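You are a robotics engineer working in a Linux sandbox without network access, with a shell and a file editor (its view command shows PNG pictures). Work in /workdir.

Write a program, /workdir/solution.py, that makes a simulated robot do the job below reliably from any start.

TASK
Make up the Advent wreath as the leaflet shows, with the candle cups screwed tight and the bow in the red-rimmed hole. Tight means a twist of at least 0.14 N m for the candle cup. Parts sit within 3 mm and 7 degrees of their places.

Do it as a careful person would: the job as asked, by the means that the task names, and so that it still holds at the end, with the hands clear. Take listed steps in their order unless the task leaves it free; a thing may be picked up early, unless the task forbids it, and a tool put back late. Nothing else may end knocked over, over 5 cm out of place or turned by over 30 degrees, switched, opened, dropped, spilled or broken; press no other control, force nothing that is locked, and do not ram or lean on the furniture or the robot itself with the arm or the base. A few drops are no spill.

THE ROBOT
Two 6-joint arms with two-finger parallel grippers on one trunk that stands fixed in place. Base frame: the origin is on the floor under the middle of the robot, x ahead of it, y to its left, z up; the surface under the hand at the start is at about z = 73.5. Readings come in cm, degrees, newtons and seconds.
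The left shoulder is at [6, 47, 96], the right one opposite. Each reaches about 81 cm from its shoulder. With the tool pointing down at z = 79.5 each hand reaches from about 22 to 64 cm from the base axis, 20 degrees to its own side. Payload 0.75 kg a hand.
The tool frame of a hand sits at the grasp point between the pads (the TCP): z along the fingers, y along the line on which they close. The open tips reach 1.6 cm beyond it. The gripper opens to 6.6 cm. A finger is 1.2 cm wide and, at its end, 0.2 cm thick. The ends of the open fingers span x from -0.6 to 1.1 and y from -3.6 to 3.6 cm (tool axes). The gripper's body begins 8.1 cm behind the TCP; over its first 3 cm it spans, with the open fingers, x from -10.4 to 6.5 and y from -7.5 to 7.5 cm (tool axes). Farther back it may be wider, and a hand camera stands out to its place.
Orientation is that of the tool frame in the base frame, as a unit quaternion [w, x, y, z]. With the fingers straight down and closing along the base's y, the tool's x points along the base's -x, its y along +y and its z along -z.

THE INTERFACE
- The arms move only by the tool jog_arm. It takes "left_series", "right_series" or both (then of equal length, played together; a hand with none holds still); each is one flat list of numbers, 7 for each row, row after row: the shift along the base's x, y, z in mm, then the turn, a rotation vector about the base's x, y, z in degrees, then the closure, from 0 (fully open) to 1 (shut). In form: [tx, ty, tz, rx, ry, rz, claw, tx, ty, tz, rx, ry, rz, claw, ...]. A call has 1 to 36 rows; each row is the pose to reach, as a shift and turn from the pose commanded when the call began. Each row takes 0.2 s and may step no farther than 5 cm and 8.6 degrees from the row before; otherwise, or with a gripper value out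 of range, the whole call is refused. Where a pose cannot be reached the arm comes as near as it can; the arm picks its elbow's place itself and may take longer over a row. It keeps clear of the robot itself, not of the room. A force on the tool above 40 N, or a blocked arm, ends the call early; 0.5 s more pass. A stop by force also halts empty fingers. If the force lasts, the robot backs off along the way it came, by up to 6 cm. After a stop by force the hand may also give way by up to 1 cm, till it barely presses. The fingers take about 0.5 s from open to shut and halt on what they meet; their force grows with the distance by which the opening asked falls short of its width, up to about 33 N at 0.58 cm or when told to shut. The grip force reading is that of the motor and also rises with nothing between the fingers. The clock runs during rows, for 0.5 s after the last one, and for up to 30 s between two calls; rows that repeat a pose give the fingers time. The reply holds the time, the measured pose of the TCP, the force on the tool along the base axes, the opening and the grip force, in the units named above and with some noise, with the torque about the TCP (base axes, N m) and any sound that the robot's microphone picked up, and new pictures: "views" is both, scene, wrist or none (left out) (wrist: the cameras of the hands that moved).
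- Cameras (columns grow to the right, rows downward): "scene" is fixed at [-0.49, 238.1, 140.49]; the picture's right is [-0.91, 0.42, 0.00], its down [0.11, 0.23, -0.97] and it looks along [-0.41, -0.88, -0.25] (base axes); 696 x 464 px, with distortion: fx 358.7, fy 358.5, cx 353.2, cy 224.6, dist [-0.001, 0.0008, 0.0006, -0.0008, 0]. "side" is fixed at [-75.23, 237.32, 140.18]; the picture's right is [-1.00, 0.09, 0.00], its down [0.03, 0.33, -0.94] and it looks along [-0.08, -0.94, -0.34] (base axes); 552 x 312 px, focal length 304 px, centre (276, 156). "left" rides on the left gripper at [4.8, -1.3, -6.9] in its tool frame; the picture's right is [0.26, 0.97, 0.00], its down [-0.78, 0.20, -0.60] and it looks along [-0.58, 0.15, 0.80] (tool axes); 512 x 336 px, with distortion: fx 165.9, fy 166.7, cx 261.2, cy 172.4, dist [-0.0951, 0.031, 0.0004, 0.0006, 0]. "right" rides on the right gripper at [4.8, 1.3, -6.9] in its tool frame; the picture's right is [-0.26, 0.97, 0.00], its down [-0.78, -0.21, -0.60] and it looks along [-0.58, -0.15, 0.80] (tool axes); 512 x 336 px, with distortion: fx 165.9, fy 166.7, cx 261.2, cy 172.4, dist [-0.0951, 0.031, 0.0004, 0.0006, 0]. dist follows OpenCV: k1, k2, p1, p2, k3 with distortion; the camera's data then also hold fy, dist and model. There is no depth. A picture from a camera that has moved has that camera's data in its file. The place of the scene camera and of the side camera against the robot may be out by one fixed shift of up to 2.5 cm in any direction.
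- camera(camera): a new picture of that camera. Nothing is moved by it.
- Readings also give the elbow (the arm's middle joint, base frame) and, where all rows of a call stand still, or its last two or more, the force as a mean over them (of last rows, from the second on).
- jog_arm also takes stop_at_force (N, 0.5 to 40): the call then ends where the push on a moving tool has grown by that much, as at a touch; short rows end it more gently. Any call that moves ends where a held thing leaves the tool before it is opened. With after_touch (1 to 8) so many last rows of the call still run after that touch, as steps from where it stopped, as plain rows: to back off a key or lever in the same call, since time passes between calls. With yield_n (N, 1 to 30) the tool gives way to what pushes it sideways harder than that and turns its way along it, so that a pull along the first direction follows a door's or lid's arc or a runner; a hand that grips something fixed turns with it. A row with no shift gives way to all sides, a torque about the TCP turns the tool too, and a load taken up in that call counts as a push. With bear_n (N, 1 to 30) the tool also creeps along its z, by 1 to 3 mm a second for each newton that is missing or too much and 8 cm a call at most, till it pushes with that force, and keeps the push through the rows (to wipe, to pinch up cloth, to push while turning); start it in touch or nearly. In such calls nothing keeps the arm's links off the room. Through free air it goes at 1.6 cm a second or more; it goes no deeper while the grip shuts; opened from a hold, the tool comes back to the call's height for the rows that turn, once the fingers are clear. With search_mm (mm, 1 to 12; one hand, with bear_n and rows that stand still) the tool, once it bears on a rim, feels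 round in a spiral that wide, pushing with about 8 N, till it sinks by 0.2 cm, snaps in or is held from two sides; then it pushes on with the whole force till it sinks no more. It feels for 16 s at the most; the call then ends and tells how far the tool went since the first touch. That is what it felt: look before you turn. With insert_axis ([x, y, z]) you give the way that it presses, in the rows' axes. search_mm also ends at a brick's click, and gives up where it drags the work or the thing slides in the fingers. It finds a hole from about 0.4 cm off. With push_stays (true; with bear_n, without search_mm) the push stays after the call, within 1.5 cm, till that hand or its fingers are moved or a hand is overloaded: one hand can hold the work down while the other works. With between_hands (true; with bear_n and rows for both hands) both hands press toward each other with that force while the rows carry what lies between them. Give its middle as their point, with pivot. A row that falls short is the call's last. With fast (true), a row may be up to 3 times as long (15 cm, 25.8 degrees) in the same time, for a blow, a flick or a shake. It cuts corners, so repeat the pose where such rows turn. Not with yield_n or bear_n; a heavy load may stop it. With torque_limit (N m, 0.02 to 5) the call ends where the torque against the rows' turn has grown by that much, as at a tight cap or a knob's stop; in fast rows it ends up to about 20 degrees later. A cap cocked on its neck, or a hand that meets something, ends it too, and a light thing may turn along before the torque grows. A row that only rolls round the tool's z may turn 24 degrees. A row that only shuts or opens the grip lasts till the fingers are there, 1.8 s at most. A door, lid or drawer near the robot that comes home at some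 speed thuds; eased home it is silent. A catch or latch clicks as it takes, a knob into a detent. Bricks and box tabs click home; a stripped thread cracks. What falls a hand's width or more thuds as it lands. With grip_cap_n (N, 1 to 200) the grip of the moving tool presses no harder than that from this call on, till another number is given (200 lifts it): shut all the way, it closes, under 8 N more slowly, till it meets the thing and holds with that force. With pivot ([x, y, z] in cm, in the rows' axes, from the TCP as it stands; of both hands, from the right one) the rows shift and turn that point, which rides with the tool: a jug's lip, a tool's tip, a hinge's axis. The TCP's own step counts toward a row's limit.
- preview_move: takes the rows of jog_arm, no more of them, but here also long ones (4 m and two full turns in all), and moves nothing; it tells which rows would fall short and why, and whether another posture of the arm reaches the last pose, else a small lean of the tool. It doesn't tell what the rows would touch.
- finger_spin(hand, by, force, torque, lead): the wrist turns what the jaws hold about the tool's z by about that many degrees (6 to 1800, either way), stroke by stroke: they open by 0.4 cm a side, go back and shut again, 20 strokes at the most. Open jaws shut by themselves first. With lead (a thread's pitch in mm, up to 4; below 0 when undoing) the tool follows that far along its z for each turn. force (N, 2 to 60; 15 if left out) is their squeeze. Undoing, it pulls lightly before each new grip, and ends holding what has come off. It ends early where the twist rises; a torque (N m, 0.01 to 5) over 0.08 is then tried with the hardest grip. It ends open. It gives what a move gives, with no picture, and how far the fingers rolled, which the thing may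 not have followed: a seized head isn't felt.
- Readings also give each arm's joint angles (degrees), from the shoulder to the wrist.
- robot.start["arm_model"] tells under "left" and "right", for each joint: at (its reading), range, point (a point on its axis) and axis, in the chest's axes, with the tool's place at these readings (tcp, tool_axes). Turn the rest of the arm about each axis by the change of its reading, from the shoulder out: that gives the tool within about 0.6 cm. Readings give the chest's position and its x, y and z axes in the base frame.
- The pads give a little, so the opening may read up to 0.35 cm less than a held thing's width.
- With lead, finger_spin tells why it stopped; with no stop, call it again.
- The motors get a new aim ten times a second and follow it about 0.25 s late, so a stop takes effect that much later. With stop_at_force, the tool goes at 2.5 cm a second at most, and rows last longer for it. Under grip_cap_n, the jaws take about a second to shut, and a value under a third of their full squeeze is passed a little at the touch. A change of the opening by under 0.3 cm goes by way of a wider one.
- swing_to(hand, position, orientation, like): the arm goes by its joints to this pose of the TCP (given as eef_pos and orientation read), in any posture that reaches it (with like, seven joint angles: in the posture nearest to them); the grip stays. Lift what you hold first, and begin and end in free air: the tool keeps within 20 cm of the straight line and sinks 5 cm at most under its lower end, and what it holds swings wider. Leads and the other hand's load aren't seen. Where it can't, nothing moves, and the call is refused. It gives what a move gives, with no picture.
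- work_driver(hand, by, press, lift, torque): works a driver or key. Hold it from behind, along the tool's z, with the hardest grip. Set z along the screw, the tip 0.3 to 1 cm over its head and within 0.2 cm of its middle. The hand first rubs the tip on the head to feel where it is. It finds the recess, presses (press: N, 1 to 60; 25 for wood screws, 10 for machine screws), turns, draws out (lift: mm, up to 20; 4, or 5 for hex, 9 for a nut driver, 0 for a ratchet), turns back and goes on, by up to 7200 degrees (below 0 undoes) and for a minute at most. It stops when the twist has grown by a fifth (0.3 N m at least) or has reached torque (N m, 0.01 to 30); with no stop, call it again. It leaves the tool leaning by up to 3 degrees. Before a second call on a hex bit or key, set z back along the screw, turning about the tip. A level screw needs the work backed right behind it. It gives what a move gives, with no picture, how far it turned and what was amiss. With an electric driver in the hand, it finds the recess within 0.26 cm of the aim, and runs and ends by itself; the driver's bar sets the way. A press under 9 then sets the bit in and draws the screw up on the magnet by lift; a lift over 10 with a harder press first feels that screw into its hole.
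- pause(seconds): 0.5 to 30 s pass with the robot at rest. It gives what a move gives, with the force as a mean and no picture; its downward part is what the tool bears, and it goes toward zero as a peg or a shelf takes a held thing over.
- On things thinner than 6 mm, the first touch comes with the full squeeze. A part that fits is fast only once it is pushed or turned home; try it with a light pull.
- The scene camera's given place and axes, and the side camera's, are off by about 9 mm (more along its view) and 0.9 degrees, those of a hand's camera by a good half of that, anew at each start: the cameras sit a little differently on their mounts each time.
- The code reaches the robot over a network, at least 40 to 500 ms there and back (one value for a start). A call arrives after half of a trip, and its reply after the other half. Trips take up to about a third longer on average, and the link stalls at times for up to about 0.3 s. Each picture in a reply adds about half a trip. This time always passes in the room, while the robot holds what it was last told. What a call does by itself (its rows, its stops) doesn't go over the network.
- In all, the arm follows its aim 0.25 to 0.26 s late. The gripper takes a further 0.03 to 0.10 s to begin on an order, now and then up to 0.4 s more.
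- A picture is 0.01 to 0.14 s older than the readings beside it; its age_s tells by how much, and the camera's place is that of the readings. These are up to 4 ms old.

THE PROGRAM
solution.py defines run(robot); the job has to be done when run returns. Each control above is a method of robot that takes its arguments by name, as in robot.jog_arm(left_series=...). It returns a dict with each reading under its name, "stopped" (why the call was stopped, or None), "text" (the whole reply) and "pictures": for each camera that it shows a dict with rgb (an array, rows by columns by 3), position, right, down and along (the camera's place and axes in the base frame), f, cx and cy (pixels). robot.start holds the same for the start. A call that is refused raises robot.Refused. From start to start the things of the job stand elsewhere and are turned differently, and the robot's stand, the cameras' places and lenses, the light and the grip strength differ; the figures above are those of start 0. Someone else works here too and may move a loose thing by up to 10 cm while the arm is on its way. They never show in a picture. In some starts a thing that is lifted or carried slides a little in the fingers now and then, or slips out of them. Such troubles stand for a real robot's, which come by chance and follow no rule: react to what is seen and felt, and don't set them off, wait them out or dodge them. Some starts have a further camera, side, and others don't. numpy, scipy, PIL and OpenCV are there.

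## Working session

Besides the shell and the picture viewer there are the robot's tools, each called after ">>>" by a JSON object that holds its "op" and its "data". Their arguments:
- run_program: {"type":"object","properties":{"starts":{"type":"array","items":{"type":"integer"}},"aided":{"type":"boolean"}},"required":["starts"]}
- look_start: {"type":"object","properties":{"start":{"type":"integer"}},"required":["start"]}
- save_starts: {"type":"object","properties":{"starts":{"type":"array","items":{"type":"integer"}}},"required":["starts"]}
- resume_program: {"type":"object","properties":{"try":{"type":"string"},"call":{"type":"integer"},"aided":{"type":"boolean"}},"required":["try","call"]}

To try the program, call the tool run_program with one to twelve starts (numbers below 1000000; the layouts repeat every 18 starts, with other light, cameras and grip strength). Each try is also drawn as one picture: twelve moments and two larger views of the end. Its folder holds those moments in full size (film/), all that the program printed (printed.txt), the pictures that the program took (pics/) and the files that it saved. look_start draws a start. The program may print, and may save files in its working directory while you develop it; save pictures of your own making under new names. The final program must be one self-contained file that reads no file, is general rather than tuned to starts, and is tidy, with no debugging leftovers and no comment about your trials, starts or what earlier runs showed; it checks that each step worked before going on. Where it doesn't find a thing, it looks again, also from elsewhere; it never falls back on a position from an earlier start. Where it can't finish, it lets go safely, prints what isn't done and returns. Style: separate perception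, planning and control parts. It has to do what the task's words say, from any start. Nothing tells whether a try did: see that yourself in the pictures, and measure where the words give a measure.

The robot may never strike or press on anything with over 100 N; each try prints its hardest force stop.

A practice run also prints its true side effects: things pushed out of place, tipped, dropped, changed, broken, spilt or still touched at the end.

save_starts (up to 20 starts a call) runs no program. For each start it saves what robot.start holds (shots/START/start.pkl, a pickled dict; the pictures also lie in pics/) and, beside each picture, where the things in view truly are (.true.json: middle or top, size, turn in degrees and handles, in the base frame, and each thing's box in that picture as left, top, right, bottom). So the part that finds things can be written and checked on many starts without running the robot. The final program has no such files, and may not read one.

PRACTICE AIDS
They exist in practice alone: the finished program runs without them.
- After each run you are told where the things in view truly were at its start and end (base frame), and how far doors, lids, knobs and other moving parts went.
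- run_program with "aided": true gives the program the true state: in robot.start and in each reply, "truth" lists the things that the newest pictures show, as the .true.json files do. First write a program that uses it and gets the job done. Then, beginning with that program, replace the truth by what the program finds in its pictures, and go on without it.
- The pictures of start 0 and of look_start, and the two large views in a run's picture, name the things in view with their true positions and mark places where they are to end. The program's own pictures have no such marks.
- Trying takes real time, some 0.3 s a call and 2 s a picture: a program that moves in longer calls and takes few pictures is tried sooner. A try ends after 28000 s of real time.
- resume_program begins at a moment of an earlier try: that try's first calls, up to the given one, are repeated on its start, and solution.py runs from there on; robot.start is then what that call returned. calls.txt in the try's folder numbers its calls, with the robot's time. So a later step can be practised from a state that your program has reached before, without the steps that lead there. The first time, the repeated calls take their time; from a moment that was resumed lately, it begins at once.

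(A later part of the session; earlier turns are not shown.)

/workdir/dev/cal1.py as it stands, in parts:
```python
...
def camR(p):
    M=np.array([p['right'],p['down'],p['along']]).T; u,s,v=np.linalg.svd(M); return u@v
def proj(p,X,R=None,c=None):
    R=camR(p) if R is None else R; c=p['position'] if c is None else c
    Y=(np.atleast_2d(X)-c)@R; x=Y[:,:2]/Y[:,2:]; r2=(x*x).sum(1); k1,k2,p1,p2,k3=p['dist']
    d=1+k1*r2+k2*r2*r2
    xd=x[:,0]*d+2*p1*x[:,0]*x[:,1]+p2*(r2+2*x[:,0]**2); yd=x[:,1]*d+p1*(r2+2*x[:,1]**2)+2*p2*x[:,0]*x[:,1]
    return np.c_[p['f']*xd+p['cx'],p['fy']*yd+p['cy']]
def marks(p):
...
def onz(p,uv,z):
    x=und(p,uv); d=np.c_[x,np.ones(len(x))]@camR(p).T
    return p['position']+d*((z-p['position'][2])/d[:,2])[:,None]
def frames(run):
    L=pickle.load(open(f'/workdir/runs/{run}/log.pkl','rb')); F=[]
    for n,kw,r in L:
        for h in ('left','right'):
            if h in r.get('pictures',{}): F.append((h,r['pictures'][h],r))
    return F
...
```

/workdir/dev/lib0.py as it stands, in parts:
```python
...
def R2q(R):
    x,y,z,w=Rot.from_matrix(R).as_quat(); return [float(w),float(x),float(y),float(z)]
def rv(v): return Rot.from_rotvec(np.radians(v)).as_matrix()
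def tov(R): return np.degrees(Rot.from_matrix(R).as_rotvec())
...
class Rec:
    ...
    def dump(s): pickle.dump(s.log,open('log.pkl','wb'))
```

View /workdir/view/s.png

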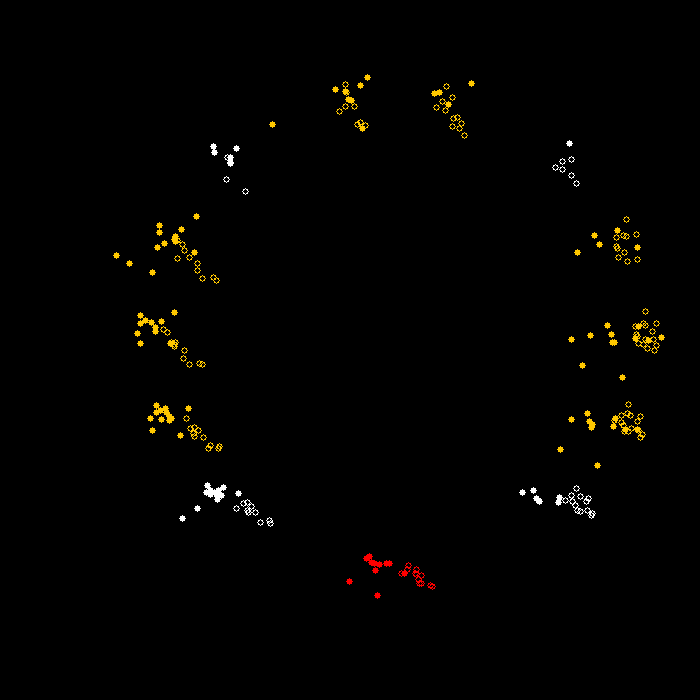

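```bash
cd /workdir; ls runs/004_start0/pics | head -14; cat > dev/cal2.py <<'E'
from cal1 import *
import sys
ANG=np.array([180,135,112.5,90,67.5,45,12,-12,-45,-67.5,-90,-112.5,-135.]); KIND=['red','grey','gold','gold','gold','grey','gold','gold','grey','gold','gold','gold','grey']
def model(c): return np.c_[c[0]+12*np.cos(np.radians(ANG)),c[1]+12*np.sin(np.radians(ANG)),np.full(13,78.)]
def match(p,m,W):
    X=onz(p,[a[:2] for a in m],78.)[:,:2]; best=None
    for i in range(len(m)):
        for j in range(13):
            if m[i][2]!=KIND[j]: continue
            d=W[j,:2]-X[i]
            if np.linalg.norm(d)>4.5: continue
            D=np.linalg.norm((X+d)[:,None]-W[None,:,:2],axis=2)+10*np.array([[a[2]!=k for k in KIND] for a in m])
            sc=np.minimum(D.min(1),2.2).sum()+0.1*np.linalg.norm(d)
            if best is None or sc<best[0]: best=(sc,D)
    if best is None: return []
    D=best[1]; return [(j,m[i][:2]) for i,j in enumerate(D.argmin(1)) if D[i,j]<2.2 and D[:,j].argmin()==i]
def obs(run,c):
    O=[]
    for h,p,r in frames(run):
        m=marks(p)
        if len(m)<6: continue
        mm=match(p,m,model(c))
        if len(mm)>=6: O.append((h,p,r,np.array([a[0] for a in mm]),np.array([a[1] for a in mm])))
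    return O
if __name__=='__main__':
  for run,c in (('004_start0',(42,-5)),('004_start1',(42,5)),('004_start2',(42,0))):
    O=obs(run,c); W0=model(c)
    def res(x):
        W=W0+x[:39].reshape(13,3); out=[]
        for k,(h,p,r,j,uv) in enumerate(O):
            e=x[39+6*k:45+6*k]
            out.append((proj(p,W[j],rv(e[3:])@camR(p),p['position']+e[:3])-uv).ravel()/0.3)
            out.append(e/[2,2,2,6,6,6])
        return np.concatenate(out)
    s=least_squares(res,np.zeros(39+6*len(O)),loss='soft_l1',max_nfev=30); x=s.x; W=W0+x[:39].reshape(13,3)
    print(run,len(O),'med',np.median(np.abs(s.fun))*0.3)
    cen=W[[1,5,8,12]].mean(0); print('centre',cen); d=W-cen
    print('r',np.hypot(d[:,0],d[:,1])); print('a',np.degrees(np.arctan2(d[:,1],d[:,0]))); print('z',d[:,2])
    if run=='004_start0':
      for k,(h,p,r,j,uv) in enumerate(O):
        e=x[39+6*k:45+6*k]; t=np.array(r[h+'_eef_pos']); dt=e[:3]+(rv(e[3:])-np.eye(3))@(t-p['position'])
        print(h[0],len(j),np.array(r[h+'_joint angles'])[[0,1,3,4,5,6]].round(0),'dTCP',dt,'rot',e[3:].round(1))
E
cd dev; time python3 cal2.py
```

```text
000_left.json
000_left.png
000_right.json
000_right.png
000_scene.json
000_scene.png
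000_side.json
000_side.png
002_left.json
002_left.png
003_left.json
003_left.png
005_left.json
005_left.png
004_start0 25 med 0.04847566500838448
centre [41.91 -5.32 77.66]
r [11.77 11.77 11.76 11.75 11.75 11.76 11.75 11.76 11.76 11.77 11.77 11.76 11.76]
a [-179.66  135.47  112.55   90.54   68.47   45.41   12.47  -11.47  -44.53  -67.45  -89.41 -111.46 -134.56]
z [-0.22 -0.22 -0.15 -0.08  0.    0.09  0.2   0.23  0.25  0.16  0.05 -0.03 -0.12]
l 10 [53. 24. 62.  0. 96. 53.] dTCP [-0.48 -0.47 -0.17] rot [-1.6  0.8  1.2]
r 9 [41.  9. 89.  0. 83. 41.] dTCP [0.38 0.88 0.28] rot [ 1.2 -0.8 -1.2]
l 9 [53. 26. 68.  0. 86. 53.] dTCP [-0.26 -0.38 -0.09] rot [-1.7  1.   1.8]
l 7 [53. 26. 68.  0. 86. 14.] dTCP [-0.24 -0.18  0.  ] rot [-1.6  0.8  1.8]
l 6 [ 53.  27.  68.   0.  86. -27.] dTCP [-0.09 -0.09 -0.06] rot [-1.5  0.7  2. ]
l 8 [ 53.  27.  67.   0.  86. -67.] dTCP [ 0.14 -0.15 -0.01] rot [-1.2  0.9  1.9]
l 7 [54. 28. 65. -1. 89. 93.] dTCP [-0.4  -0.85 -0.32] rot [-1.   0.2  1.6]
l 7 [ 42.  61.  15.  16. 119.  49.] dTCP [ 0.12 -0.42  1.08] rot [-1.3  0.4  0.5]
l 8 [52. 51. 42.  1. 88. 22.] dTCP [0.1  0.07 0.27] rot [-1.9  1.1  1.7]
l 7 [ 67.  24.  89. -16.  52.  44.] dTCP [ 0.25  0.31 -0.52] rot [-0.8  0.9  2.9]
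l 7 [58. 44. 52. -4. 66.  8.] dTCP [ 0.19  0.44 -0.13] rot [-1.4  1.   1.9]
r 8 [53. 26. 69. -0. 86. 53.] dTCP [0.24 0.67 0.12] rot [ 1.2 -0.5 -1.2]
r 9 [53. 26. 68.  1. 86. 13.] dTCP [-0.05  0.48  0.16] rot [ 0.9 -0.4 -1.2]
r 9 [ 53.  27.  67.   1.  86. -27.] dTCP [-0.08  0.13  0.22] rot [ 0.6 -0.4 -1.2]
r 9 [ 53.  27.  67.   1.  86. -67.] dTCP [ 0.09 -0.11  0.2 ] rot [ 0.4 -0.6 -1.1]
r 9 [53. 28. 65. -0. 90. 93.] dTCP [0.48 0.63 0.08] rot [ 1.3 -0.9 -1.2]
r 9 [ 42.  60.  18.  16. 117.  48.] dTCP [0.73 0.85 1.1 ] rot [ 1.8 -1.7 -1.1]
r 6 [52. 50. 44.  1. 88. 22.] dTCP [0.01 0.34 0.32] rot [ 1.  -0.5 -1.2]
r 8 [ 67.  24.  89. -16.  51.  44.] dTCP [-0.03  0.21  0.12] rot [ 1.5  0.  -1. ]
r 6 [ 51.   3. 121.   1.  31.   1.] dTCP [0.21 0.16 0.38] rot [ 1.4 -0.2 -1.3]
r 8 [ 40.  33.  61.   1.  86. -70.] dTCP [ 0.11 -0.05  0.31] rot [ 0.7 -0.6 -1. ]
r 6 [57. 44. 52. -4. 66.  8.] dTCP [-0.18 -0.04  0.37] rot [ 1.1  0.2 -0.8]
r 6 [50.  9. 92.  2. 92. 10.] dTCP [0.2  0.65 0.33] rot [ 0.9 -0.4 -1.4]
r 8 [ 65.  48.  37. -12. 117.  62.] dTCP [ 0.22  0.44 -0.45] rot [ 1.3 -0.9 -0.9]
r 9 [ 39.  10. 100.  24.  56.  28.] dTCP [0.54 0.4  0.63] rot [ 1.  -0.5 -1.5]
004_start1 19 med 0.1113778615456056
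centre [41.14  4.63 77.63]
r [12.06 12.08 12.09 12.08 12.06 12.01 11.94 12.03 12.02 12.02 12.05 12.09 12.1 ]
a [-177.19  136.89  113.8    91.8    70.08   47.34   14.41   -9.66  -42.7   -65.69  -87.82 -109.7  -132.37]
z [ 0.1  -0.57 -0.78 -0.84 -0.62 -0.61 -0.21  0.01  0.37  0.69  0.84  0.89  0.81]
004_start2 28 med 0.10198378761005955
centre [40.92  0.02 77.79]
r [11.76 11.86 11.89 11.88 11.84 11.78 11.83 11.85 11.82 11.83 11.87 11.89 11.87]
a [ 178.87  133.14  110.3    88.63   66.95   44.17   10.99  -12.93  -46.41  -69.41  -91.23 -112.87 -135.69]
z [-0.11 -0.03  0.03  0.03 -0.07 -0.06 -0.18 -0.24 -0.06 -0.03  0.08  0.13  0.15]
real	0m23.856s
user	0m30.738s
sys	0m0.141s
```

```bash
cd /workdir; cat > dev/cal3.py <<'E'
from cal2 import *
def Rz(a): c,s=np.cos(a),np.sin(a); return np.array([[c,-s,0],[s,c,0],[0,0,1]])
def Ry(a): c,s=np.cos(a),np.sin(a); return np.array([[c,0,s],[0,1,0],[-s,0,c]])
def fk(h,q,full=False):
    sg=1 if h=='left' else -1; q=np.radians(q); S=np.array([6,47*sg,96.])
    R1=Rz(-sg*q[0]); R2=R1@Ry(q[1]); E=S+R2@[5.955,0,30]; R3=R2@Ry(q[2]); W=E+R3@[0,0,30]; R4=R3@Rz(-sg*q[3]); R5=R4@Ry(q[4]); R6=R5@Rz(-sg*q[5]); T=W+R6@[0,0,19.975]
    if full: return T,R6,[S,S,E,W,W,W],[-sg*R1[:,2],R2[:,1],R3[:,1],-sg*R4[:,2],R5[:,1],-sg*R6[:,2]]
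    return T,R6
def grav(h,q):
    T,R,P,A=fk(h,q,True); S,E,W=P[0],P[2],P[3]
    ms=[(0.8,(S+E)/2+ (E-S)*0.18,1),(0.32,E+(W-E)*0.35,2),(0.41,E+(W-E)*0.83,3),(0.12,W+R[:,2]*4.6,4),(0.55,W+R@[-1,0,10],5)]
    return np.array([sum(np.cross((c-P[j])/100,[0,0,-9.81*m])@A[j] for m,c,l in ms if l>=j) for j in range(6)])
def prep(O):
    D=[]
    for h,p,r,j,uv in O:
        q=np.array(r[h+'_joint angles'])[[0,1,3,4,5,6]]
        D.append((h,p,q,grav(h,q),j,uv))
    return D
def refine_q(h,q,p,mount):
    f=lambda x:np.r_[(fk(h,x)[0]+fk(h,x)[1]@mount[0]-p['position'])/0.01,tov(fk(h,x)[1]@mount[1]@camR(p).T)/0.01,(x-q)/0.05]
    return least_squares(f,q).x
if __name__=='__main__':
  for run,c in (('004_start0',(42,-5)),('004_start1',(42,5)),('004_start2',(42,0))):
    O=obs(run,c); D=prep(O); mount={}
    for h in ('left','right'):
        a=[(fk(h,q)[1].T@(p['position']-fk(h,q)[0]),fk(h,q)[1].T@camR(p)) for hh,p,q,g,j,uv in D if hh==h]
        mount[h]=(np.mean([x[0] for x in a],0),Rot.from_matrix([x[1] for x in a]).mean().as_matrix()); print(h,mount[h][0],np.std([x[0] for x in a],0))
    D=[(h,p,refine_q(h,q,p,mount[h]),g,j,uv) for h,p,q,g,j,uv in D]
    def unpack(x):
        a=np.radians(ANG2+x[3]); W=np.c_[c[0]+x[0]+(12+x[4])*np.cos(a),c[1]+x[1]+(12+x[4])*np.sin(a),78+x[2]+x[5]*np.array([k=='grey' for k in KIND])]
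        return W,{'left':x[6:28],'right':x[28:50]}
    ANG2=np.array([180,135,112,90,68,45,12,-12,-45,-68,-90,-112,-135.])
    def res(x):
        W,A=unpack(x); out=[]
        for k,(h,p,q,g,j,uv) in enumerate(D):
            a=A[h]; e=x[50+6*k:56+6*k]
            T,R=fk(h,q+a[:6]+a[6:12]*g+e)
            p=dict(p,f=p['f']*(1+a[18]),fy=p['fy']*(1+a[18]),cx=p['cx']+a[19],cy=p['cy']+a[20],dist=p['dist']+np.array([a[21],0,0,0,0]))
            out.append((proj(p,W[j],R@rv(a[15:18])@mount[h][1],T+R@(mount[h][0]+a[12:15]))-uv).ravel()/0.15)
            out.append(e/0.2)
        for a in A.values(): out.append(a/np.r_[[5]*6,[3]*6,[0.5]*3,[1]*3,0.02,3,3,0.02])
        return np.concatenate(out)
    s=least_squares(res,np.zeros(50+6*len(D)),loss='soft_l1',f_scale=2,max_nfev=25,x_scale='jac'); x=s.x; W,A=unpack(x)
    print(run,'wreath',x[:6]+[c[0],c[1],78,0,12,0],'med',np.median(np.abs(s.fun))*.15)
    for h,a in A.items(): print(h,'off',a[:6],'cmp',a[6:12],'mnt',a[12:18],'lens',a[18:]*[100,1,1,100])
    E=x[50:].reshape(-1,6); print('resid sd',E.std(0))
    if run=='004_start2':
        for k,d in enumerate(D): print(d[0][0],d[2].round(0),d[3].round(1),E[k])
E
cd dev; time python3 cal3.py
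```

```text
left [ 4.8  -1.29 -6.93] [0.02 0.03 0.03]
right [ 4.72  1.27 -6.96] [0.03 0.05 0.04]
004_start0 wreath [41.41 -4.81 77.49  0.08 11.92 -0.  ] med 0.029416969105326984
left off [-1.57  0.48 -0.32  2.94  0.1  -0.41] cmp [-0.   -0.06  0.2  -0.24 -0.25  0.01] mnt [ 0.56 -0.17 -0.53 -0.25 -0.39  0.03] lens [-0.08 -0.23  0.16 -0.02]
right off [-0.19  0.56 -3.1   1.07 -1.08  1.33] cmp [ 0.   -0.09  0.9   0.22  0.66 -0.62] mnt [ 0.13  0.37 -0.32 -0.27  0.38 -0.05] lens [-0.21 -0.44 -0.25 -0.04]
resid sd [0.03 0.09 0.12 0.03 0.1  0.05]
left [ 4.79 -1.26 -6.92] [0.02 0.03 0.02]
right [ 4.73  1.25 -6.95] [0.03 0.05 0.02]
004_start1 wreath [41.88  4.98 77.91  1.99 12.08 -0.1 ] med 0.27061523123814674
left off [-0.37 -0.06 -0.16 -1.2  -0.22 -0.33] cmp [-0.   -0.01 -0.05 -0.45  0.8   0.42] mnt [-0.21 -0.04  0.   -0.2  -0.23  0.31] lens [ 0.83  0.23 -1.26  2.37]
right off [ 0.02 -0.12 -0.1   0.36 -0.14  0.72] cmp [ 0.   -0.01 -0.03  2.9  -0.32 -0.27] mnt [ 0.09 -0.07 -0.09 -0.22  0.17  0.65] lens [-0.42  0.51  0.55 -0.47]
resid sd [0.55 0.44 0.23 0.92 0.44 0.75]
left [ 4.77 -1.25 -6.93] [0.03 0.02 0.03]
right [ 4.79  1.22 -6.96] [0.04 0.03 0.02]
004_start2 wreath [41.64  0.04 77.34 -0.77 11.99 -0.  ] med 0.10282227237685505
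left off [-0.08  0.16 -0.04 -1.54  0.22 -0.52] cmp [-0.    0.02 -0.01 -2.83  0.98 -2.01] mnt [-0.19 -0.25 -0.53 -1.12 -0.21  0.55] lens [-0.72 -0.14 -2.    0.58]
right off [-0.13  0.19  0.05 -0.63  0.33 -1.2 ] cmp [-0.    0.02  0.01 -1.22  0.25 -1.66] mnt [-0.13 -0.1  -0.23  0.51  0.37 -0.96] lens [ 0.41 -0.63  0.21  0.43]
resid sd [0.31 0.27 0.58 0.42 0.35 0.48]
l [61. 19. 65.  0. 97. 61.] [ 0.   6.2  3.3  0.   0.  -0. ] [-0.25  0.04 -0.08 -0.96 -0.02  0.21]
r [60. 14. 73.  0. 95. 60.] [ 0.   5.8  3.3  0.   0.  -0. ] [-0.08  0.    0.03 -0.63  0.18  0.17]
l [53. 26. 68.  0. 86. 54.] [0.  6.9 3.3 0.  0.  0. ] [-0.22  0.13 -0.16 -0.66 -0.11 -0.02]
l [53. 27. 68.  1. 86. 13.] [0.  6.9 3.3 0.  0.  0. ] [-0.39  0.14  0.   -1.03  0.21 -0.  ]
l [ 53.  27.  68.   1.  86. -27.] [ 0.   6.9  3.3 -0.   0.   0. ] [-0.26  0.12  0.1  -1.98  0.25  0.26]
l [ 53.  27.  67.   1.  87. -67.] [ 0.   6.9  3.3 -0.1  0.   0. ] [-1.32  0.15 -0.08 -1.36  0.09 -0.61]
l [53. 29. 64. -1. 90. 93.] [ 0.   7.   3.3  0.1 -0.  -0. ] [-0.31  0.07 -0.49 -0.53 -0.46  0.1 ]
l [ 42.  58.  20.  16. 116.  49.] [ 0.   8.6  3.1 -0.1 -0.1  0. ] [ 0.35  0.89  1.29 -1.37  1.13  1.99]
l [53. 51. 43.  1. 88. 22.] [ 0.   8.5  3.3  0.   0.  -0. ] [-0.14 -0.2  -0.11 -0.67  0.11  0.22]
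l [ 67.  24.  89. -16.  52.  44.] [ 0.   6.6  3.2  0.1  0.2 -0. ] [ 0.02  0.16  0.02 -0.35  0.03 -0.49]
l [58. 44. 51. -4. 66.  8.] [ 0.   8.3  3.5  0.   0.2 -0. ] [-0.07 -0.01  0.04 -0.39  0.35 -0.3 ]
l [66. 20. 77. -1. 83. 66.] [ 0.   6.4  3.3  0.1  0.  -0. ] [-0.08 -0.   -0.02 -1.08  0.07  0.14]
l [ 65.  47.  39. -12. 116.  61.] [ 0.   8.1  3.1  0.2 -0.2 -0. ] [-0.2  -0.39 -0.15 -0.65  0.01  0.12]
l [ 39.  10. 101.  24.  56.  29.] [ 0.   5.4  3.3 -0.2  0.2  0. ] [ 0.26  0.62 -0.2  -1.38  0.24 -0.1 ]
r [53. 26. 69. -0. 85. 53.] [ 0.   6.9  3.3  0.   0.  -0. ] [-0.07  0.05 -0.02 -0.44  0.16  0.13]
r [53. 27. 68.  1. 86. 13.] [0.  6.9 3.3 0.  0.  0. ] [-0.27 -0.08  0.17 -0.44  0.46  0.15]
r [ 53.  27.  67.   1.  87. -27.] [ 0.   6.9  3.3 -0.   0.   0. ] [-0.45 -0.02  0.25 -0.77  0.64  0.04]
r [ 53.  27.  67.   1.  86. -67.] [ 0.   6.9  3.3 -0.1  0.   0. ] [-0.62  0.29  0.14 -1.12  0.47 -0.05]
r [53. 28. 66. -0. 89. 92.] [ 0.   6.9  3.3  0.1 -0.  -0. ] [ 0.04  0.14 -0.14 -0.76 -0.21  0.16]
r [ 42.  60.  17.  16. 117.  49.] [ 0.   8.6  3.1 -0.1 -0.1  0. ] [-0.06  0.54  2.74 -0.02  1.18  1.22]
r [53. 49. 45.  1. 87. 23.] [0.  8.4 3.3 0.  0.  0. ] [-0.26 -0.3  -0.23 -0.43  0.11  0.12]
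r [ 67.  24.  88. -15.  52.  43.] [ 0.   6.6  3.2  0.1  0.2 -0. ] [-0.41  0.45 -0.02 -0.56  0.03 -0.13]
r [ 40.  34.  60.   0.  87. -70.] [ 0.   7.4  3.3 -0.1  0.   0. ] [-0.58  0.07 -0.02 -0.76  0.7   0.13]
r [58. 44. 52. -4. 66.  8.] [ 0.   8.3  3.5  0.   0.2 -0. ] [-0.49  0.2   0.1  -0.28  0.21 -0.34]
r [60. 43. 61. -9. 43. 15.] [ 0.   8.3  3.6  0.1  0.4 -0. ] [-0.4   0.5   0.07 -0.5  -0.21 -0.3 ]
r [66. 20. 78. -1. 83. 66.] [ 0.   6.3  3.3  0.1  0.  -0. ] [-0.02  0.09 -0.   -0.81  0.13  0.17]
r [ 65.  47.  39. -12. 116.  62.] [ 0.   8.1  3.1  0.2 -0.2 -0. ] [-0.19 -0.1  -0.04 -0.41  0.16  0.02]
r [ 39.  10. 101.  23.  56.  29.] [ 0.   5.4  3.3 -0.1  0.2  0. ] [ 0.19  0.31 -0.02 -0.35  0.08 -0.02]
real	0m38.337s
user	0m41.832s
sys	0m0.233s
```

```bash
cd /workdir; cat > dev/cal4.py <<'E'
from cal3 import *
ANG2=np.array([180,135,112,90,68,45,12,-12,-45,-68,-90,-112,-135.])
def skew(v): return np.array([[0,-v[2],v[1]],[v[2],0,-v[0]],[-v[1],v[0],0]])
def solve(run,c,cmp_sd=0.5,e_sd=0.15,verbose=False,rad_sd=1.0):
    O=obs(run,c); D=prep(O); mount={}
    for h in ('left','right'):
        a=[(fk(h,q)[1].T@(p['position']-fk(h,q)[0]),fk(h,q)[1].T@camR(p)) for hh,p,q,g,j,uv in D if hh==h]
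        mount[h]=(np.mean([x[0] for x in a],0),Rot.from_matrix([x[1] for x in a]).mean().as_matrix())
    D=[(h,p,refine_q(h,q,p,mount[h]),g,j,und(p,uv)) for h,p,q,g,j,uv in D]
    x=np.zeros(5+36); sd=np.r_[5,5,5,10,rad_sd,np.tile(np.r_[[3]*6,[cmp_sd]*6,[0.5]*3,[0.6]*3],2)]; rad=np.pi/180
    E=np.zeros((len(D),6))
    for it in range(10):
        H=np.diag(1/sd**2); b=-x/sd**2; st=[]
        a=np.radians(ANG2+x[3]); W=np.c_[c[0]+x[0]+(12+x[4])*np.cos(a),c[1]+x[1]+(12+x[4])*np.sin(a),np.full(13,78+x[2])]
        for k,(h,p,q,g,j,xy) in enumerate(D):
            o=5 if h=='left' else 23; A=x[o:o+18]
            T,R,P,Ax=fk(h,q+A[:6]+A[6:12]*g,True); Rc=R@rv(A[15:18])@mount[h][1]; cc=T+R@(mount[h][0]+A[12:15])
            Y=(W[j]-cc)@Rc; r=(xy-Y[:,:2]/Y[:,2:]).ravel()*166; J=np.zeros((len(j),2,41)); Jq=np.zeros((len(j),2,6))
            for i in range(len(j)):
                G=166*np.array([[1,0,-Y[i,0]/Y[i,2]],[0,1,-Y[i,1]/Y[i,2]]])/Y[i,2]@Rc.T; X=W[j[i]]
                Jq[i]=-G@np.array([np.cross(Ax[m],X-P[m]) for m in range(6)]).T*rad
                J[i,:,:3]=G; aa=a[j[i]]; J[i,:,3]=G@[-np.sin(aa),np.cos(aa),0]*12*rad; J[i,:,4]=G@[np.cos(aa),np.sin(aa),0]
                J[i,:,o:o+6]=Jq[i]; J[i,:,o+6:o+12]=Jq[i]*g; J[i,:,o+12:o+15]=-G@R; J[i,:,o+15:o+18]=G@skew(X-cc)@R*rad
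            J=J.reshape(-1,41); Jq=Jq.reshape(-1,6); s=np.full(len(r),0.15)
            for _ in range(4 if it>2 else 1):
                Si=np.linalg.inv(np.diag(s**2)+e_sd**2*Jq@Jq.T); e=e_sd**2*Jq.T@Si@r; rr=r-Jq@e; s=0.15*np.sqrt(1+(rr/0.3)**2)
            E[k]=e; st.append(np.abs(rr).max()); H+=J.T@Si@J; b+=J.T@Si@r
        x+=np.linalg.solve(H,b)
    C=np.sqrt(np.diag(np.linalg.inv(H)))
    print(run,'wreath',x[:5]+[c[0],c[1],78,0,12],'+-',C[:5],'maxres',np.median(st).round(2),np.max(st).round(2),'e',E.std(0))
    for h,o in (('L',5),('R',23)): print('  ',h,'off',x[o:o+6],'cmp',x[o+6:o+12],'mnt',x[o+12:o+18])
    if verbose:
        print(C[5:23])
        for k,d in enumerate(D): print(d[0][0],d[2].round(0),E[k],round(st[k],2))
if __name__=='__main__':
  for run,c in (('004_start0',(42,-5)),('004_start1',(42,5)),('004_start2',(42,0))):
    solve(run,c); solve(run,c,cmp_sd=1e-3,rad_sd=1e-3,verbose=run=='004_start2')
E
cd dev; time python3 cal4.py
```

```text
004_start0 wreath [41.39 -4.87 77.56  0.05 11.93] +- [0.1  0.09 0.17 0.14 0.04] maxres 0.14 0.23 e [0.03 0.09 0.11 0.03 0.1  0.05]
   L off [-1.52  0.34  0.04  2.94  0.22 -0.39] cmp [ 0.   -0.05  0.05 -0.09 -0.02  0.  ] mnt [ 0.56 -0.15 -0.53 -0.25 -0.31  0.02]
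   R off [-0.21  0.35 -1.96  1.05 -1.08  1.26] cmp [ 0.   -0.08  0.59  0.14  0.45 -0.03] mnt [ 0.16  0.43 -0.43 -0.34  0.31  0.  ]
004_start0 wreath [41.36 -4.89 77.64  0.06 12.  ] +- [0.1  0.08 0.16 0.13 0.  ] maxres 0.14 0.25 e [0.03 0.1  0.12 0.03 0.12 0.05]
   L off [-1.49 -0.21  0.23  2.94  0.42 -0.34] cmp [ 0. -0.  0. -0. -0.  0.] mnt [ 0.59 -0.16 -0.57 -0.24 -0.31  0.01]
   R off [-0.19 -0.38  0.01  1.03 -0.94  1.26] cmp [ 0. -0.  0.  0.  0. -0.] mnt [ 0.19  0.45 -0.53 -0.34  0.34  0.  ]
004_start1 wreath [42.09  6.03 76.57  0.32 12.14] +- [0.13 0.13 0.25 0.19 0.05] maxres 0.21 19.59 e [0.03 0.1  0.14 0.05 0.13 0.06]
   L off [ 1.11  0.16  0.23 -7.02 -0.84  0.67] cmp [ 0.    0.15 -0.16  0.04 -0.28 -0.03] mnt [-0.14  0.07  0.36  0.04  0.38 -0.03]
   R off [-0.83 -0.23 -0.05  3.24 -1.07  2.08] cmp [ 0.    0.25 -0.57 -0.05 -0.2   0.  ] mnt [ 0.49 -0.31  0.14 -0.09  0.02  0.14]
004_start1 wreath [42.06  6.   76.56  0.32 12.  ] +- [0.13 0.12 0.25 0.18 0.  ] maxres 0.22 19.57 e [0.05 0.13 0.16 0.05 0.14 0.05]
   L off [ 1.13  1.42 -0.32 -7.   -0.99  0.71] cmp [ 0.  0. -0.  0. -0. -0.] mnt [-0.21  0.07  0.53  0.03  0.35 -0.03]
   R off [-0.82  1.85 -1.91  3.25 -1.42  2.08] cmp [ 0.  0. -0. -0. -0.  0.] mnt [ 0.42 -0.32  0.17 -0.07  0.02  0.13]
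004_start2 wreath [40.9  -0.06 76.57 -0.25 12.15] +- [0.1  0.08 0.15 0.12 0.03] maxres 0.23 0.62 e [0.08 0.25 0.32 0.06 0.31 0.13]
   L off [ 1.62 -0.2   2.89 -4.5   0.64  1.74] cmp [ 0.    0.21 -1.03 -0.17 -0.51  0.02] mnt [ 0.19  0.04 -0.95 -0.11  0.2  -0.08]
   R off [ 0.36 -0.6   4.58 -2.02  1.66 -1.68] cmp [ 0.    0.22 -1.49 -0.04 -0.51  0.  ] mnt [ 0.42 -0.11  0.15 -0.53  0.19 -0.04]
004_start2 wreath [40.97 -0.03 76.38 -0.24 12.  ] +- [0.1  0.08 0.15 0.12 0.  ] maxres 0.22 1.02 e [0.08 0.3  0.34 0.05 0.32 0.13]
   L off [ 1.51  1.66 -0.53 -4.49  0.3   1.66] cmp [ 0.  0. -0. -0. -0.  0.] mnt [ 0.14  0.06 -0.73 -0.1   0.14 -0.08]
   R off [ 0.34  1.44 -0.43 -2.02  1.31 -1.71] cmp [ 0.  0. -0. -0. -0. -0.] mnt [ 0.33 -0.14  0.33 -0.54  0.13 -0.04]
[0.12 0.22 0.25 0.11 0.21 0.61 0.   0.   0.   0.   0.   0.   0.06 0.07 0.1  0.11 0.1  0.59]
l [61. 19. 65.  0. 97. 61.] [ 0.08 -0.02 -0.03  0.02 -0.01 -0.09] 0.18
r [60. 14. 73.  0. 95. 60.] [ 0.06  0.03 -0.01 -0.   -0.05 -0.07] 0.37
l [53. 26. 68.  0. 86. 54.] [ 0.06 -0.11 -0.06  0.   -0.08 -0.03] 0.18
l [53. 27. 68.  1. 86. 13.] [ 0.06 -0.11 -0.07  0.01 -0.06  0.01] 0.09
l [ 53.  27.  68.   1.  86. -27.] [ 0.03 -0.13 -0.05  0.02 -0.03 -0.02] 0.21
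l [ 53.  27.  67.   1.  87. -67.] [ 0.02 -0.12 -0.07  0.04  0.03  0.01] 0.14
l [53. 29. 64. -1. 90. 93.] [ 0.04 -0.05 -0.11 -0.02 -0.1   0.02] 0.17
l [ 42.  58.  20.  16. 116.  49.] [0.11 0.85 0.94 0.04 0.89 0.33] 1.02
l [53. 51. 43.  1. 88. 22.] [-0.05 -0.24 -0.38  0.02 -0.29 -0.07] 0.15
l [ 67.  24.  89. -16.  52.  44.] [-0.19  0.06  0.07 -0.06  0.04  0.06] 0.27
l [58. 44. 51. -4. 66.  8.] [-0.06 -0.12 -0.04 -0.1  -0.01 -0.05] 0.17
l [66. 20. 77. -1. 83. 66.] [-0.04  0.04 -0.   -0.02 -0.05 -0.06] 0.13
l [ 65.  47.  39. -12. 116.  61.] [ 0.03  0.04 -0.17 -0.01 -0.24 -0.07] 0.47
l [ 39.  10. 101.  24.  56.  29.] [-0.07 -0.1  -0.05  0.04 -0.06 -0.04] 0.27
r [53. 26. 69. -0. 85. 53.] [ 0.04 -0.05 -0.08  0.01 -0.09 -0.03] 0.08
r [53. 27. 68.  1. 86. 13.] [ 0.03 -0.11 -0.07  0.04 -0.08 -0.  ] 0.23
r [ 53.  27.  67.   1.  87. -27.] [ 0.01 -0.15 -0.04  0.03 -0.02 -0.06] 0.32
r [ 53.  27.  67.   1.  86. -67.] [ 0.04 -0.13 -0.07  0.    0.   -0.01] 0.25
r [53. 28. 66. -0. 89. 92.] [ 0.09  0.   -0.11 -0.07 -0.1  -0.01] 0.17
r [ 42.  60.  17.  16. 117.  49.] [ 0.2   1.15  1.31 -0.03  1.27  0.56] 0.76
r [53. 49. 45.  1. 87. 23.] [-0.04 -0.34 -0.59 -0.04 -0.4  -0.1 ] 0.36
r [ 67.  24.  88. -15.  52.  43.] [-0.19 -0.01  0.08  0.03 -0.04 -0.04] 0.33
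r [ 40.  34.  60.   0.  87. -70.] [ 0.02 -0.23 -0.12  0.16 -0.   -0.06] 0.15
r [58. 44. 52. -4. 66.  8.] [-0.05 -0.1  -0.1  -0.09 -0.05 -0.01] 0.19
r [60. 43. 61. -9. 43. 15.] [-0.13 -0.13  0.02 -0.09  0.07 -0.01] 0.13
r [66. 20. 78. -1. 83. 66.] [-0.04  0.04 -0.02  0.01 -0.07 -0.09] 0.45
r [ 65.  47.  39. -12. 116.  62.] [ 0.01  0.09 -0.19 -0.   -0.32 -0.01] 0.31
r [ 39.  10. 101.  23.  56.  29.] [-0.03 -0.05 -0.02  0.01 -0.13 -0.06] 0.41
real	0m5.314s
user	0m4.759s
sys	0m0.174s
```

```bash
cd /workdir; cat > dev/cal5.py <<'E'
from cal4 import *
def pnp(p,W,uv):
    f=lambda e:(proj(p,W,rv(e[3:])@camR(p),p['position']+e[:3])-uv).ravel()
    s=least_squares(f,np.zeros(6)); return s.x,np.abs(s.fun).max()
if __name__=='__main__':
  for run,c in (('004_start1',(41.5,5)),('004_start2',(41.5,0))):
    O=obs(run,c); a=np.radians(ANG2); W=np.c_[c[0]+12*np.cos(a),c[1]+12*np.sin(a),np.full(13,77.5)]
    print(run)
    for hh in ('left','right'):
     for h,p,r,j,uv in O:
        if h!=hh: continue
        e,m=pnp(p,W[j],uv); t=np.array(r[h+'_eef_pos']); dt=e[:3]+(rv(e[3:])-np.eye(3))@(t-p['position'])
        q=np.array(r[h+'_joint angles'])[[0,1,3,4,5,6]]; T,R,P,A=fk(h,q,True)
        J=np.array([np.r_[np.cross(A[i],T-P[i])*np.pi/180,A[i]] for i in range(6)]).T
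        B=np.array([np.cross(A[1],[0,0,1]),A[1],[0,0,1]])
        print(h[0],len(j),q.round(0),'dT',B@dt,'rot',(B@e[3:]).round(1),'dq',np.linalg.solve(J,np.r_[dt,e[3:]]).round(1),round(m,1))
E
cd dev; time python3 cal5.py
```

```text
004_start1
l 8 [40.  4. 84.  0. 93. 40.] dT [ 1.09  0.75 -0.18] rot [ 6.9 -0.1 -0.7] dq [ 2.5  2.1 -2.3 -6.9  0.2  1.6] 0.1
l 9 [53. 26. 68. -0. 86. 53.] dT [ 1.07  0.74 -0.43] rot [ 6.7 -0.  -1.5] dq [ 1.9  2.4 -3.1 -6.7  0.6  1. ] 0.2
l 9 [53. 26. 68.  1. 86. 14.] dT [ 1.11  0.59 -0.53] rot [ 6.9  0.  -1.3] dq [ 2.1  2.6 -3.3 -6.9  0.7  1.3] 0.1
l 10 [ 53.  27.  67.   1.  87. -27.] dT [ 1.13  0.45 -0.53] rot [ 7.2  0.1 -1.3] dq [ 2.4  2.7 -3.5 -7.2  0.9  1.6] 0.3
l 11 [ 53.  27.  67.   1.  86. -67.] dT [ 1.1   0.36 -0.55] rot [ 7.3  0.2 -1.3] dq [ 2.5  2.7 -3.5 -7.3  0.9  1.7] 0.2
l 8 [53. 28. 65. -0. 89. 93.] dT [ 0.89  0.77 -0.44] rot [ 6.7 -0.4 -1.3] dq [ 1.8  1.8 -2.  -6.6 -0.1  0.9] 0.2
l 9 [ 42.  58.  21.  15. 116.  48.] dT [ 0.35  0.09 -1.73] rot [6.8 1.4 0.7] dq [ 2.   5.4 -8.1 -6.   3.6  2.8] 0.1
l 6 [ 40.  34.  60.   1.  87. -70.] dT [ 1.08 -0.   -0.42] rot [ 7.7  0.2 -1.4] dq [ 3.   2.9 -4.2 -7.7  1.5  2.2] 0.2
l 6 [66. 20. 77. -1. 83. 65.] dT [ 1.18  0.99 -0.43] rot [ 6.6  0.2 -1.7] dq [ 1.6  2.7 -3.2 -6.6  0.8  0.8] 0.1
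l 7 [ 65.  48.  38. -12. 116.  62.] dT [ 0.94  0.66 -0.07] rot [ 6.8 -0.  -0.3] dq [ 1.6  3.6 -5.8 -6.7  2.3  0.4] 0.1
r 10 [54. 25. 63.  0. 93. 53.] dT [-0.31  0.48  0.26] rot [ 3.4 -1.6 -3.2] dq [-0.9 -2.1  2.8  3.5 -2.3  2.5] 0.1
r 8 [53. 26. 69. -0. 85. 53.] dT [-0.32  0.42  0.22] rot [ 3.5 -1.6 -3.6] dq [-1.  -2.   2.8  3.6 -2.4  2.4] 0.2
r 8 [53. 27. 67.  1. 87. 14.] dT [-0.33  0.19  0.21] rot [ 3.4 -1.7 -3.6] dq [-1.2 -2.2  3.2  3.4 -2.8  2.1] 0.2
r 7 [ 53.  27.  67.   1.  86. -27.] dT [-0.12 -0.09  0.25] rot [ 3.4 -1.8 -3.6] dq [-1.5 -1.8  2.5  3.4 -2.5  1.8] 0.3
r 9 [ 53.  27.  68.   1.  86. -67.] dT [ 0.33 -0.06  0.37] rot [ 3.1 -1.5 -3.6] dq [-1.4 -0.6  0.2  3.2 -1.2  2. ] 0.2
r 8 [53. 28. 64. -0. 90. 92.] dT [-0.15  0.94  0.15] rot [ 2.8 -1.7 -3.5] dq [-0.1 -1.8  2.5  3.  -2.5  3.3] 0.1
r 7 [52. 49. 45.  1. 87. 22.] dT [-1.09  0.11 -0.59] rot [ 3.2 -0.1 -3.8] dq [-1.1 -3.7  8.1  3.3 -4.6  2.3] 0.2
r 7 [ 67.  24.  88. -16.  51.  44.] dT [0.18 0.65 0.84] rot [ 3.8  2.8 -1.7] dq [-0.5  1.1 -4.8  5.6  6.1 -2.6] 9.7
r 6 [60. 42. 61. -9. 43. 15.] dT [-0.32 -0.36  0.24] rot [ 4.4 -1.8 -3.8] dq [-1.  -1.7  3.   2.6 -2.9  3.2] 0.3
004_start2
l 10 [61. 19. 65.  0. 97. 60.] dT [0.53 0.6  0.93] rot [4.3 1.5 0.7] dq [ 1.1  2.6 -5.8 -4.3  4.6  1.4] 0.2
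l 9 [54. 26. 68.  0. 86. 54.] dT [0.31 0.46 0.85] rot [4.5 1.1 0.1] dq [ 1.3  1.4 -3.9 -4.5  3.6  1.7] 0.1
l 8 [53. 27. 68.  1. 86. 13.] dT [0.3  0.61 0.86] rot [4.6 1.1 0. ] dq [ 1.2  1.3 -3.9 -4.6  3.6  1.6] 0.1
l 7 [ 53.  27.  68.   1.  86. -27.] dT [0.27 0.72 0.84] rot [4.7 0.8 0. ] dq [ 1.1  1.1 -3.4 -4.7  3.2  1.6] 0.1
l 7 [ 53.  27.  67.   1.  87. -67.] dT [0.57 0.99 1.02] rot [4.1 1.3 0.1] dq [ 0.5  2.1 -5.4 -4.1  4.6  1. ] 0.1
l 8 [53. 29. 64. -1. 90. 93.] dT [0.5  0.35 0.83] rot [4.7 1.  0.2] dq [ 1.5  1.9 -4.7 -4.6  3.8  1.8] 0.2
l 6 [ 42.  58.  20.  16. 116.  48.] dT [-0.16  0.38 -0.71] rot [5.  4.9 1.1] dq [  1.1  14.1 -26.4  -2.5  16.2   6.5] 0.1
l 6 [52. 51. 43.  0. 88. 22.] dT [0.38 0.51 0.99] rot [4.5 0.8 0.2] dq [ 1.1  2.1 -5.9 -4.5  4.5  1.6] 0.1
l 7 [ 67.  24.  89. -16.  52.  44.] dT [0.05 0.27 0.78] rot [ 3.9  1.1 -1.1] dq [ 1.1  0.2 -1.5 -4.2  2.8  1.1] 0.2
l 7 [58. 44. 51. -4. 66.  8.] dT [-0.07  0.34  0.61] rot [4.2 1.  0. ] dq [ 1.1  0.6 -2.3 -4.7  2.9  1.4] 0.1
l 7 [66. 20. 77. -1. 83. 66.] dT [0.35 0.71 0.85] rot [ 4.3  1.4 -0.2] dq [ 1.   1.5 -3.8 -4.3  3.8  1.3] 0.1
l 7 [ 65.  47.  39. -12. 116.  61.] dT [0.72 0.21 0.98] rot [5.1 1.  0.6] dq [ 1.3  4.4 -9.3 -5.   6.   0.4] 0.3
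l 9 [ 39.  10. 101.  24.  56.  29.] dT [-0.12  0.57  0.41] rot [ 3.6  1.8 -1.4] dq [ 0.7  0.4 -2.6 -5.1  3.4  2.6] 0.3
r 10 [60. 14. 73.  0. 95. 60.] dT [-0.02 -0.76 -0.03] rot [-1.4  2.   2.4] dq [-0.3  1.4 -1.9 -1.5  2.5 -2.8] 0.3
r 9 [53. 26. 69. -0. 85. 53.] dT [-0.16 -0.63 -0.13] rot [-1.5  1.7  2.6] dq [-0.1  1.  -1.4 -1.6  2.1 -2.5] 0.1
r 8 [53. 27. 68.  1. 86. 14.] dT [-0.29 -0.84 -0.12] rot [-1.4  1.8  2.5] dq [-0.4  0.8 -1.1 -1.4  2.1 -2.8] 0.2
r 8 [ 53.  27.  67.   1.  87. -27.] dT [-0.24 -1.14 -0.1 ] rot [-1.4  2.2  2.6] dq [-0.8  1.2 -1.9 -1.4  2.9 -3.2] 0.2
r 8 [ 53.  27.  67.   1.  86. -67.] dT [ 0.1  -1.22 -0.04] rot [-1.8  2.7  2.5] dq [-0.7  2.4 -3.8 -1.8  4.1 -3. ] 0.2
r 8 [53. 28. 66. -0. 89. 92.] dT [ 0.08 -0.4  -0.15] rot [-2.1  1.7  2.5] dq [ 0.4  1.5 -2.2 -2.2  2.3 -2. ] 0.1
r 6 [ 42.  60.  17.  16. 117.  49.] dT [-1.15 -0.45 -1.57] rot [-1.   5.4  1.8] dq [ 0.   5.7 -7.6 -0.5  7.5  0.2] 0.1
r 8 [52. 49. 45.  1. 87. 23.] dT [ 0.01 -0.77  0.27] rot [-1.5  1.3  2.5] dq [-0.3  1.5 -3.4 -1.5  3.2 -2.6] 0.1
r 8 [ 67.  24.  88. -15.  52.  43.] dT [-0.37 -0.99 -0.33] rot [-1.8  2.4  2.8] dq [-0.8  0.6 -0.5 -0.6  1.6 -4. ] 0.2
r 7 [ 40.  34.  60.   0.  87. -70.] dT [ 0.24 -1.1  -0.03] rot [-1.5  2.6  2.6] dq [-0.6  2.9 -4.9 -1.6  4.6 -3. ] 0.1
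r 8 [58. 44. 52. -4. 66.  8.] dT [-0.23 -0.87 -0.49] rot [-2.2  2.3  2.4] dq [-0.4  1.4 -2.1 -1.2  2.8 -3.1] 0.2
r 6 [60. 42. 61. -9. 43. 15.] dT [-0.22 -0.79 -0.76] rot [-2.8  2.3  2.4] dq [-0.5  1.1 -1.2 -0.8  2.1 -3.5] 0.1
r 9 [66. 20. 78. -1. 83. 66.] dT [-0.27 -0.81 -0.14] rot [-1.5  1.8  2.7] dq [-0.4  0.7 -0.8 -1.5  1.9 -2.9] 0.4
r 6 [ 65.  47.  39. -12. 116.  62.] dT [-0.19 -0.61  0.09] rot [-0.9  1.9  1.8] dq [-0.1  1.2 -1.8 -2.   2.1 -2.6] 0.2
r 8 [ 39.  10. 101.  23.  56.  29.] dT [-0.2  -0.32 -0.42] rot [-1.6  0.8  3.4] dq [-0.1  0.9 -0.9 -1.3  1.9 -2.6] 0.1
real	0m1.868s
user	0m1.312s
sys	0m0.105s
```

```bash
cd /workdir
cat dev/lib0.py > solution.py; cat >> solution.py <<'E'
def Rz(a): c,s=np.cos(a),np.sin(a); return np.array([[c,-s,0],[s,c,0],[0,0,1]])
def Ry(a): c,s=np.cos(a),np.sin(a); return np.array([[c,0,s],[0,1,0],[-s,0,c]])
def fk(h,q):
    sg=1 if h=='left' else -1; q=np.radians(q); S=np.array([6,47*sg,96.])
    R1=Rz(-sg*q[0]); R2=R1@Ry(q[1]); E=S+R2@[5.955,0,30]; R3=R2@Ry(q[2]); W=E+R3@[0,0,30]; R4=R3@Rz(-sg*q[3]); R5=R4@Ry(q[4]); R6=R5@Rz(-sg*q[5]); T=W+R6@[0,0,19.975]
    return T,R6
def run(robot):
    robot=Rec(robot); rng=np.random.default_rng(0); out=[]
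    try:
        h='left'
        for q0 in ([50,35,70,0,75,20],[45,25,100,-20,30,60],[47,58,35,0,87,0]):
            qc=np.array(q0,float); T,R=fk(h,qc)
            r=robot.swing_to(hand=h,position=list(map(float,T)),orientation=R2q(R)); out.append((qc.copy(),r)); 
            for k in range(36):
                if k%9==8:
                    r=robot.pause(seconds=1.0); out.append((qc.copy(),r)); continue
                sc=[2,0.4,0.2,1,0.1,0.3,0.3,0.6][k%9]
                qn=qc+rng.normal(0,sc,6)*[1,1,1.5,1.5,1.5,1.5]
                if k%9==0: qn=np.array(q0)+qn-qc
                T0,R0=fk(h,qc); T,R=fk(h,qn); d=(T-T0)*10; w=tov(R@R0.T)
                rows=[]
                for a in (0.33,0.66,1,1): rows+=list(d*a)+list(w*a)+[0.]
                r=robot.jog_arm(left_series=[float(x) for x in rows]); qc=qn; out.append((qc.copy(),r))
    finally:
        pickle.dump(out,open('out.pkl','wb'))
E
```

```text
(no output)
```

>>> {"op": "run_program", "data": {"starts": [2]}}

```text
start 2: the program ran to its end; ended at 166 s after 111 calls; force stops 0; side effects: none; picture: runs/005_start2/film.png
truly, at the start (base frame, cm): pink candle middle [53.6, 26.2, 81.2], turned -90.0 degrees; purple candle middle [53.6, 37.4, 81.2], turned -90.0 degrees; purple candle middle [53.6, 31.8, 81.2], turned -90.0 degrees; purple candle middle [53.6, 20.6, 81.2], turned -90.0 degrees; pine cone pick middle [56.7, -30.0, 76.2], turned -26.0 degrees; pine cone pick middle [42.4, -50.9, 75.3], turned 43.0 degrees; pine cone pick middle [28.2, -28.9, 75.9], turned -5.0 degrees; pine cone pick middle [38.3, -53.3, 75.0], turned 158.0 degrees; red bauble pick middle [49.3, -24.9, 75.6], turned 129.0 degrees; gold bauble pick middle [47.0, -23.3, 77.0], turned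 172.0 degrees; gold bauble pick middle [34.5, -55.7, 74.7], turned -53.0 degrees; bow pick middle [37.1, -23.5, 76.2], turned -103.0 degrees; candle cup middle [32.5, 30.4, 76.0], turned 159.0 degrees; candle cup middle [29.1, 38.6, 76.0], turned -49.0 degrees; candle cup middle [58.3, 36.8, 76.0], turned 103.0 degrees; candle cup middle [56.5, 49.9, 75.1], turned -91.0 degrees
truly, at the end (base frame, cm): pink candle middle [53.6, 26.2, 81.2], turned -90.0 degrees; purple candle middle [53.6, 37.4, 81.2], turned -90.0 degrees; purple candle middle [53.6, 31.8, 81.2], turned -90.0 degrees; purple candle middle [53.6, 20.6, 81.2], turned -90.0 degrees; pine cone pick middle [56.7, -30.1, 76.2], turned -26.0 degrees; pine cone pick middle [42.4, -50.9, 75.3], turned 43.0 degrees; pine cone pick middle [28.2, -28.9, 75.9], turned -5.0 degrees; pine cone pick middle [38.3, -53.3, 75.0], turned 158.0 degrees; red bauble pick middle [49.3, -24.9, 75.6], turned 129.0 degrees; red bauble pick middle [53.8, -55.3, 74.7], turned -153.0 degrees; gold bauble pick middle [47.0, -23.3, 77.0], turned 172.0 degrees; gold bauble pick middle [34.5, -55.7, 74.7], turned -53.0 degrees; bow pick middle [37.1, -23.5, 76.2], turned -103.0 degrees; candle cup middle [32.5, 30.4, 76.0], turned 159.0 degrees; candle cup middle [29.1, 38.6, 76.0], turned -49.0 degrees; candle cup middle [58.3, 36.8, 76.0], turned 103.0 degrees
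```

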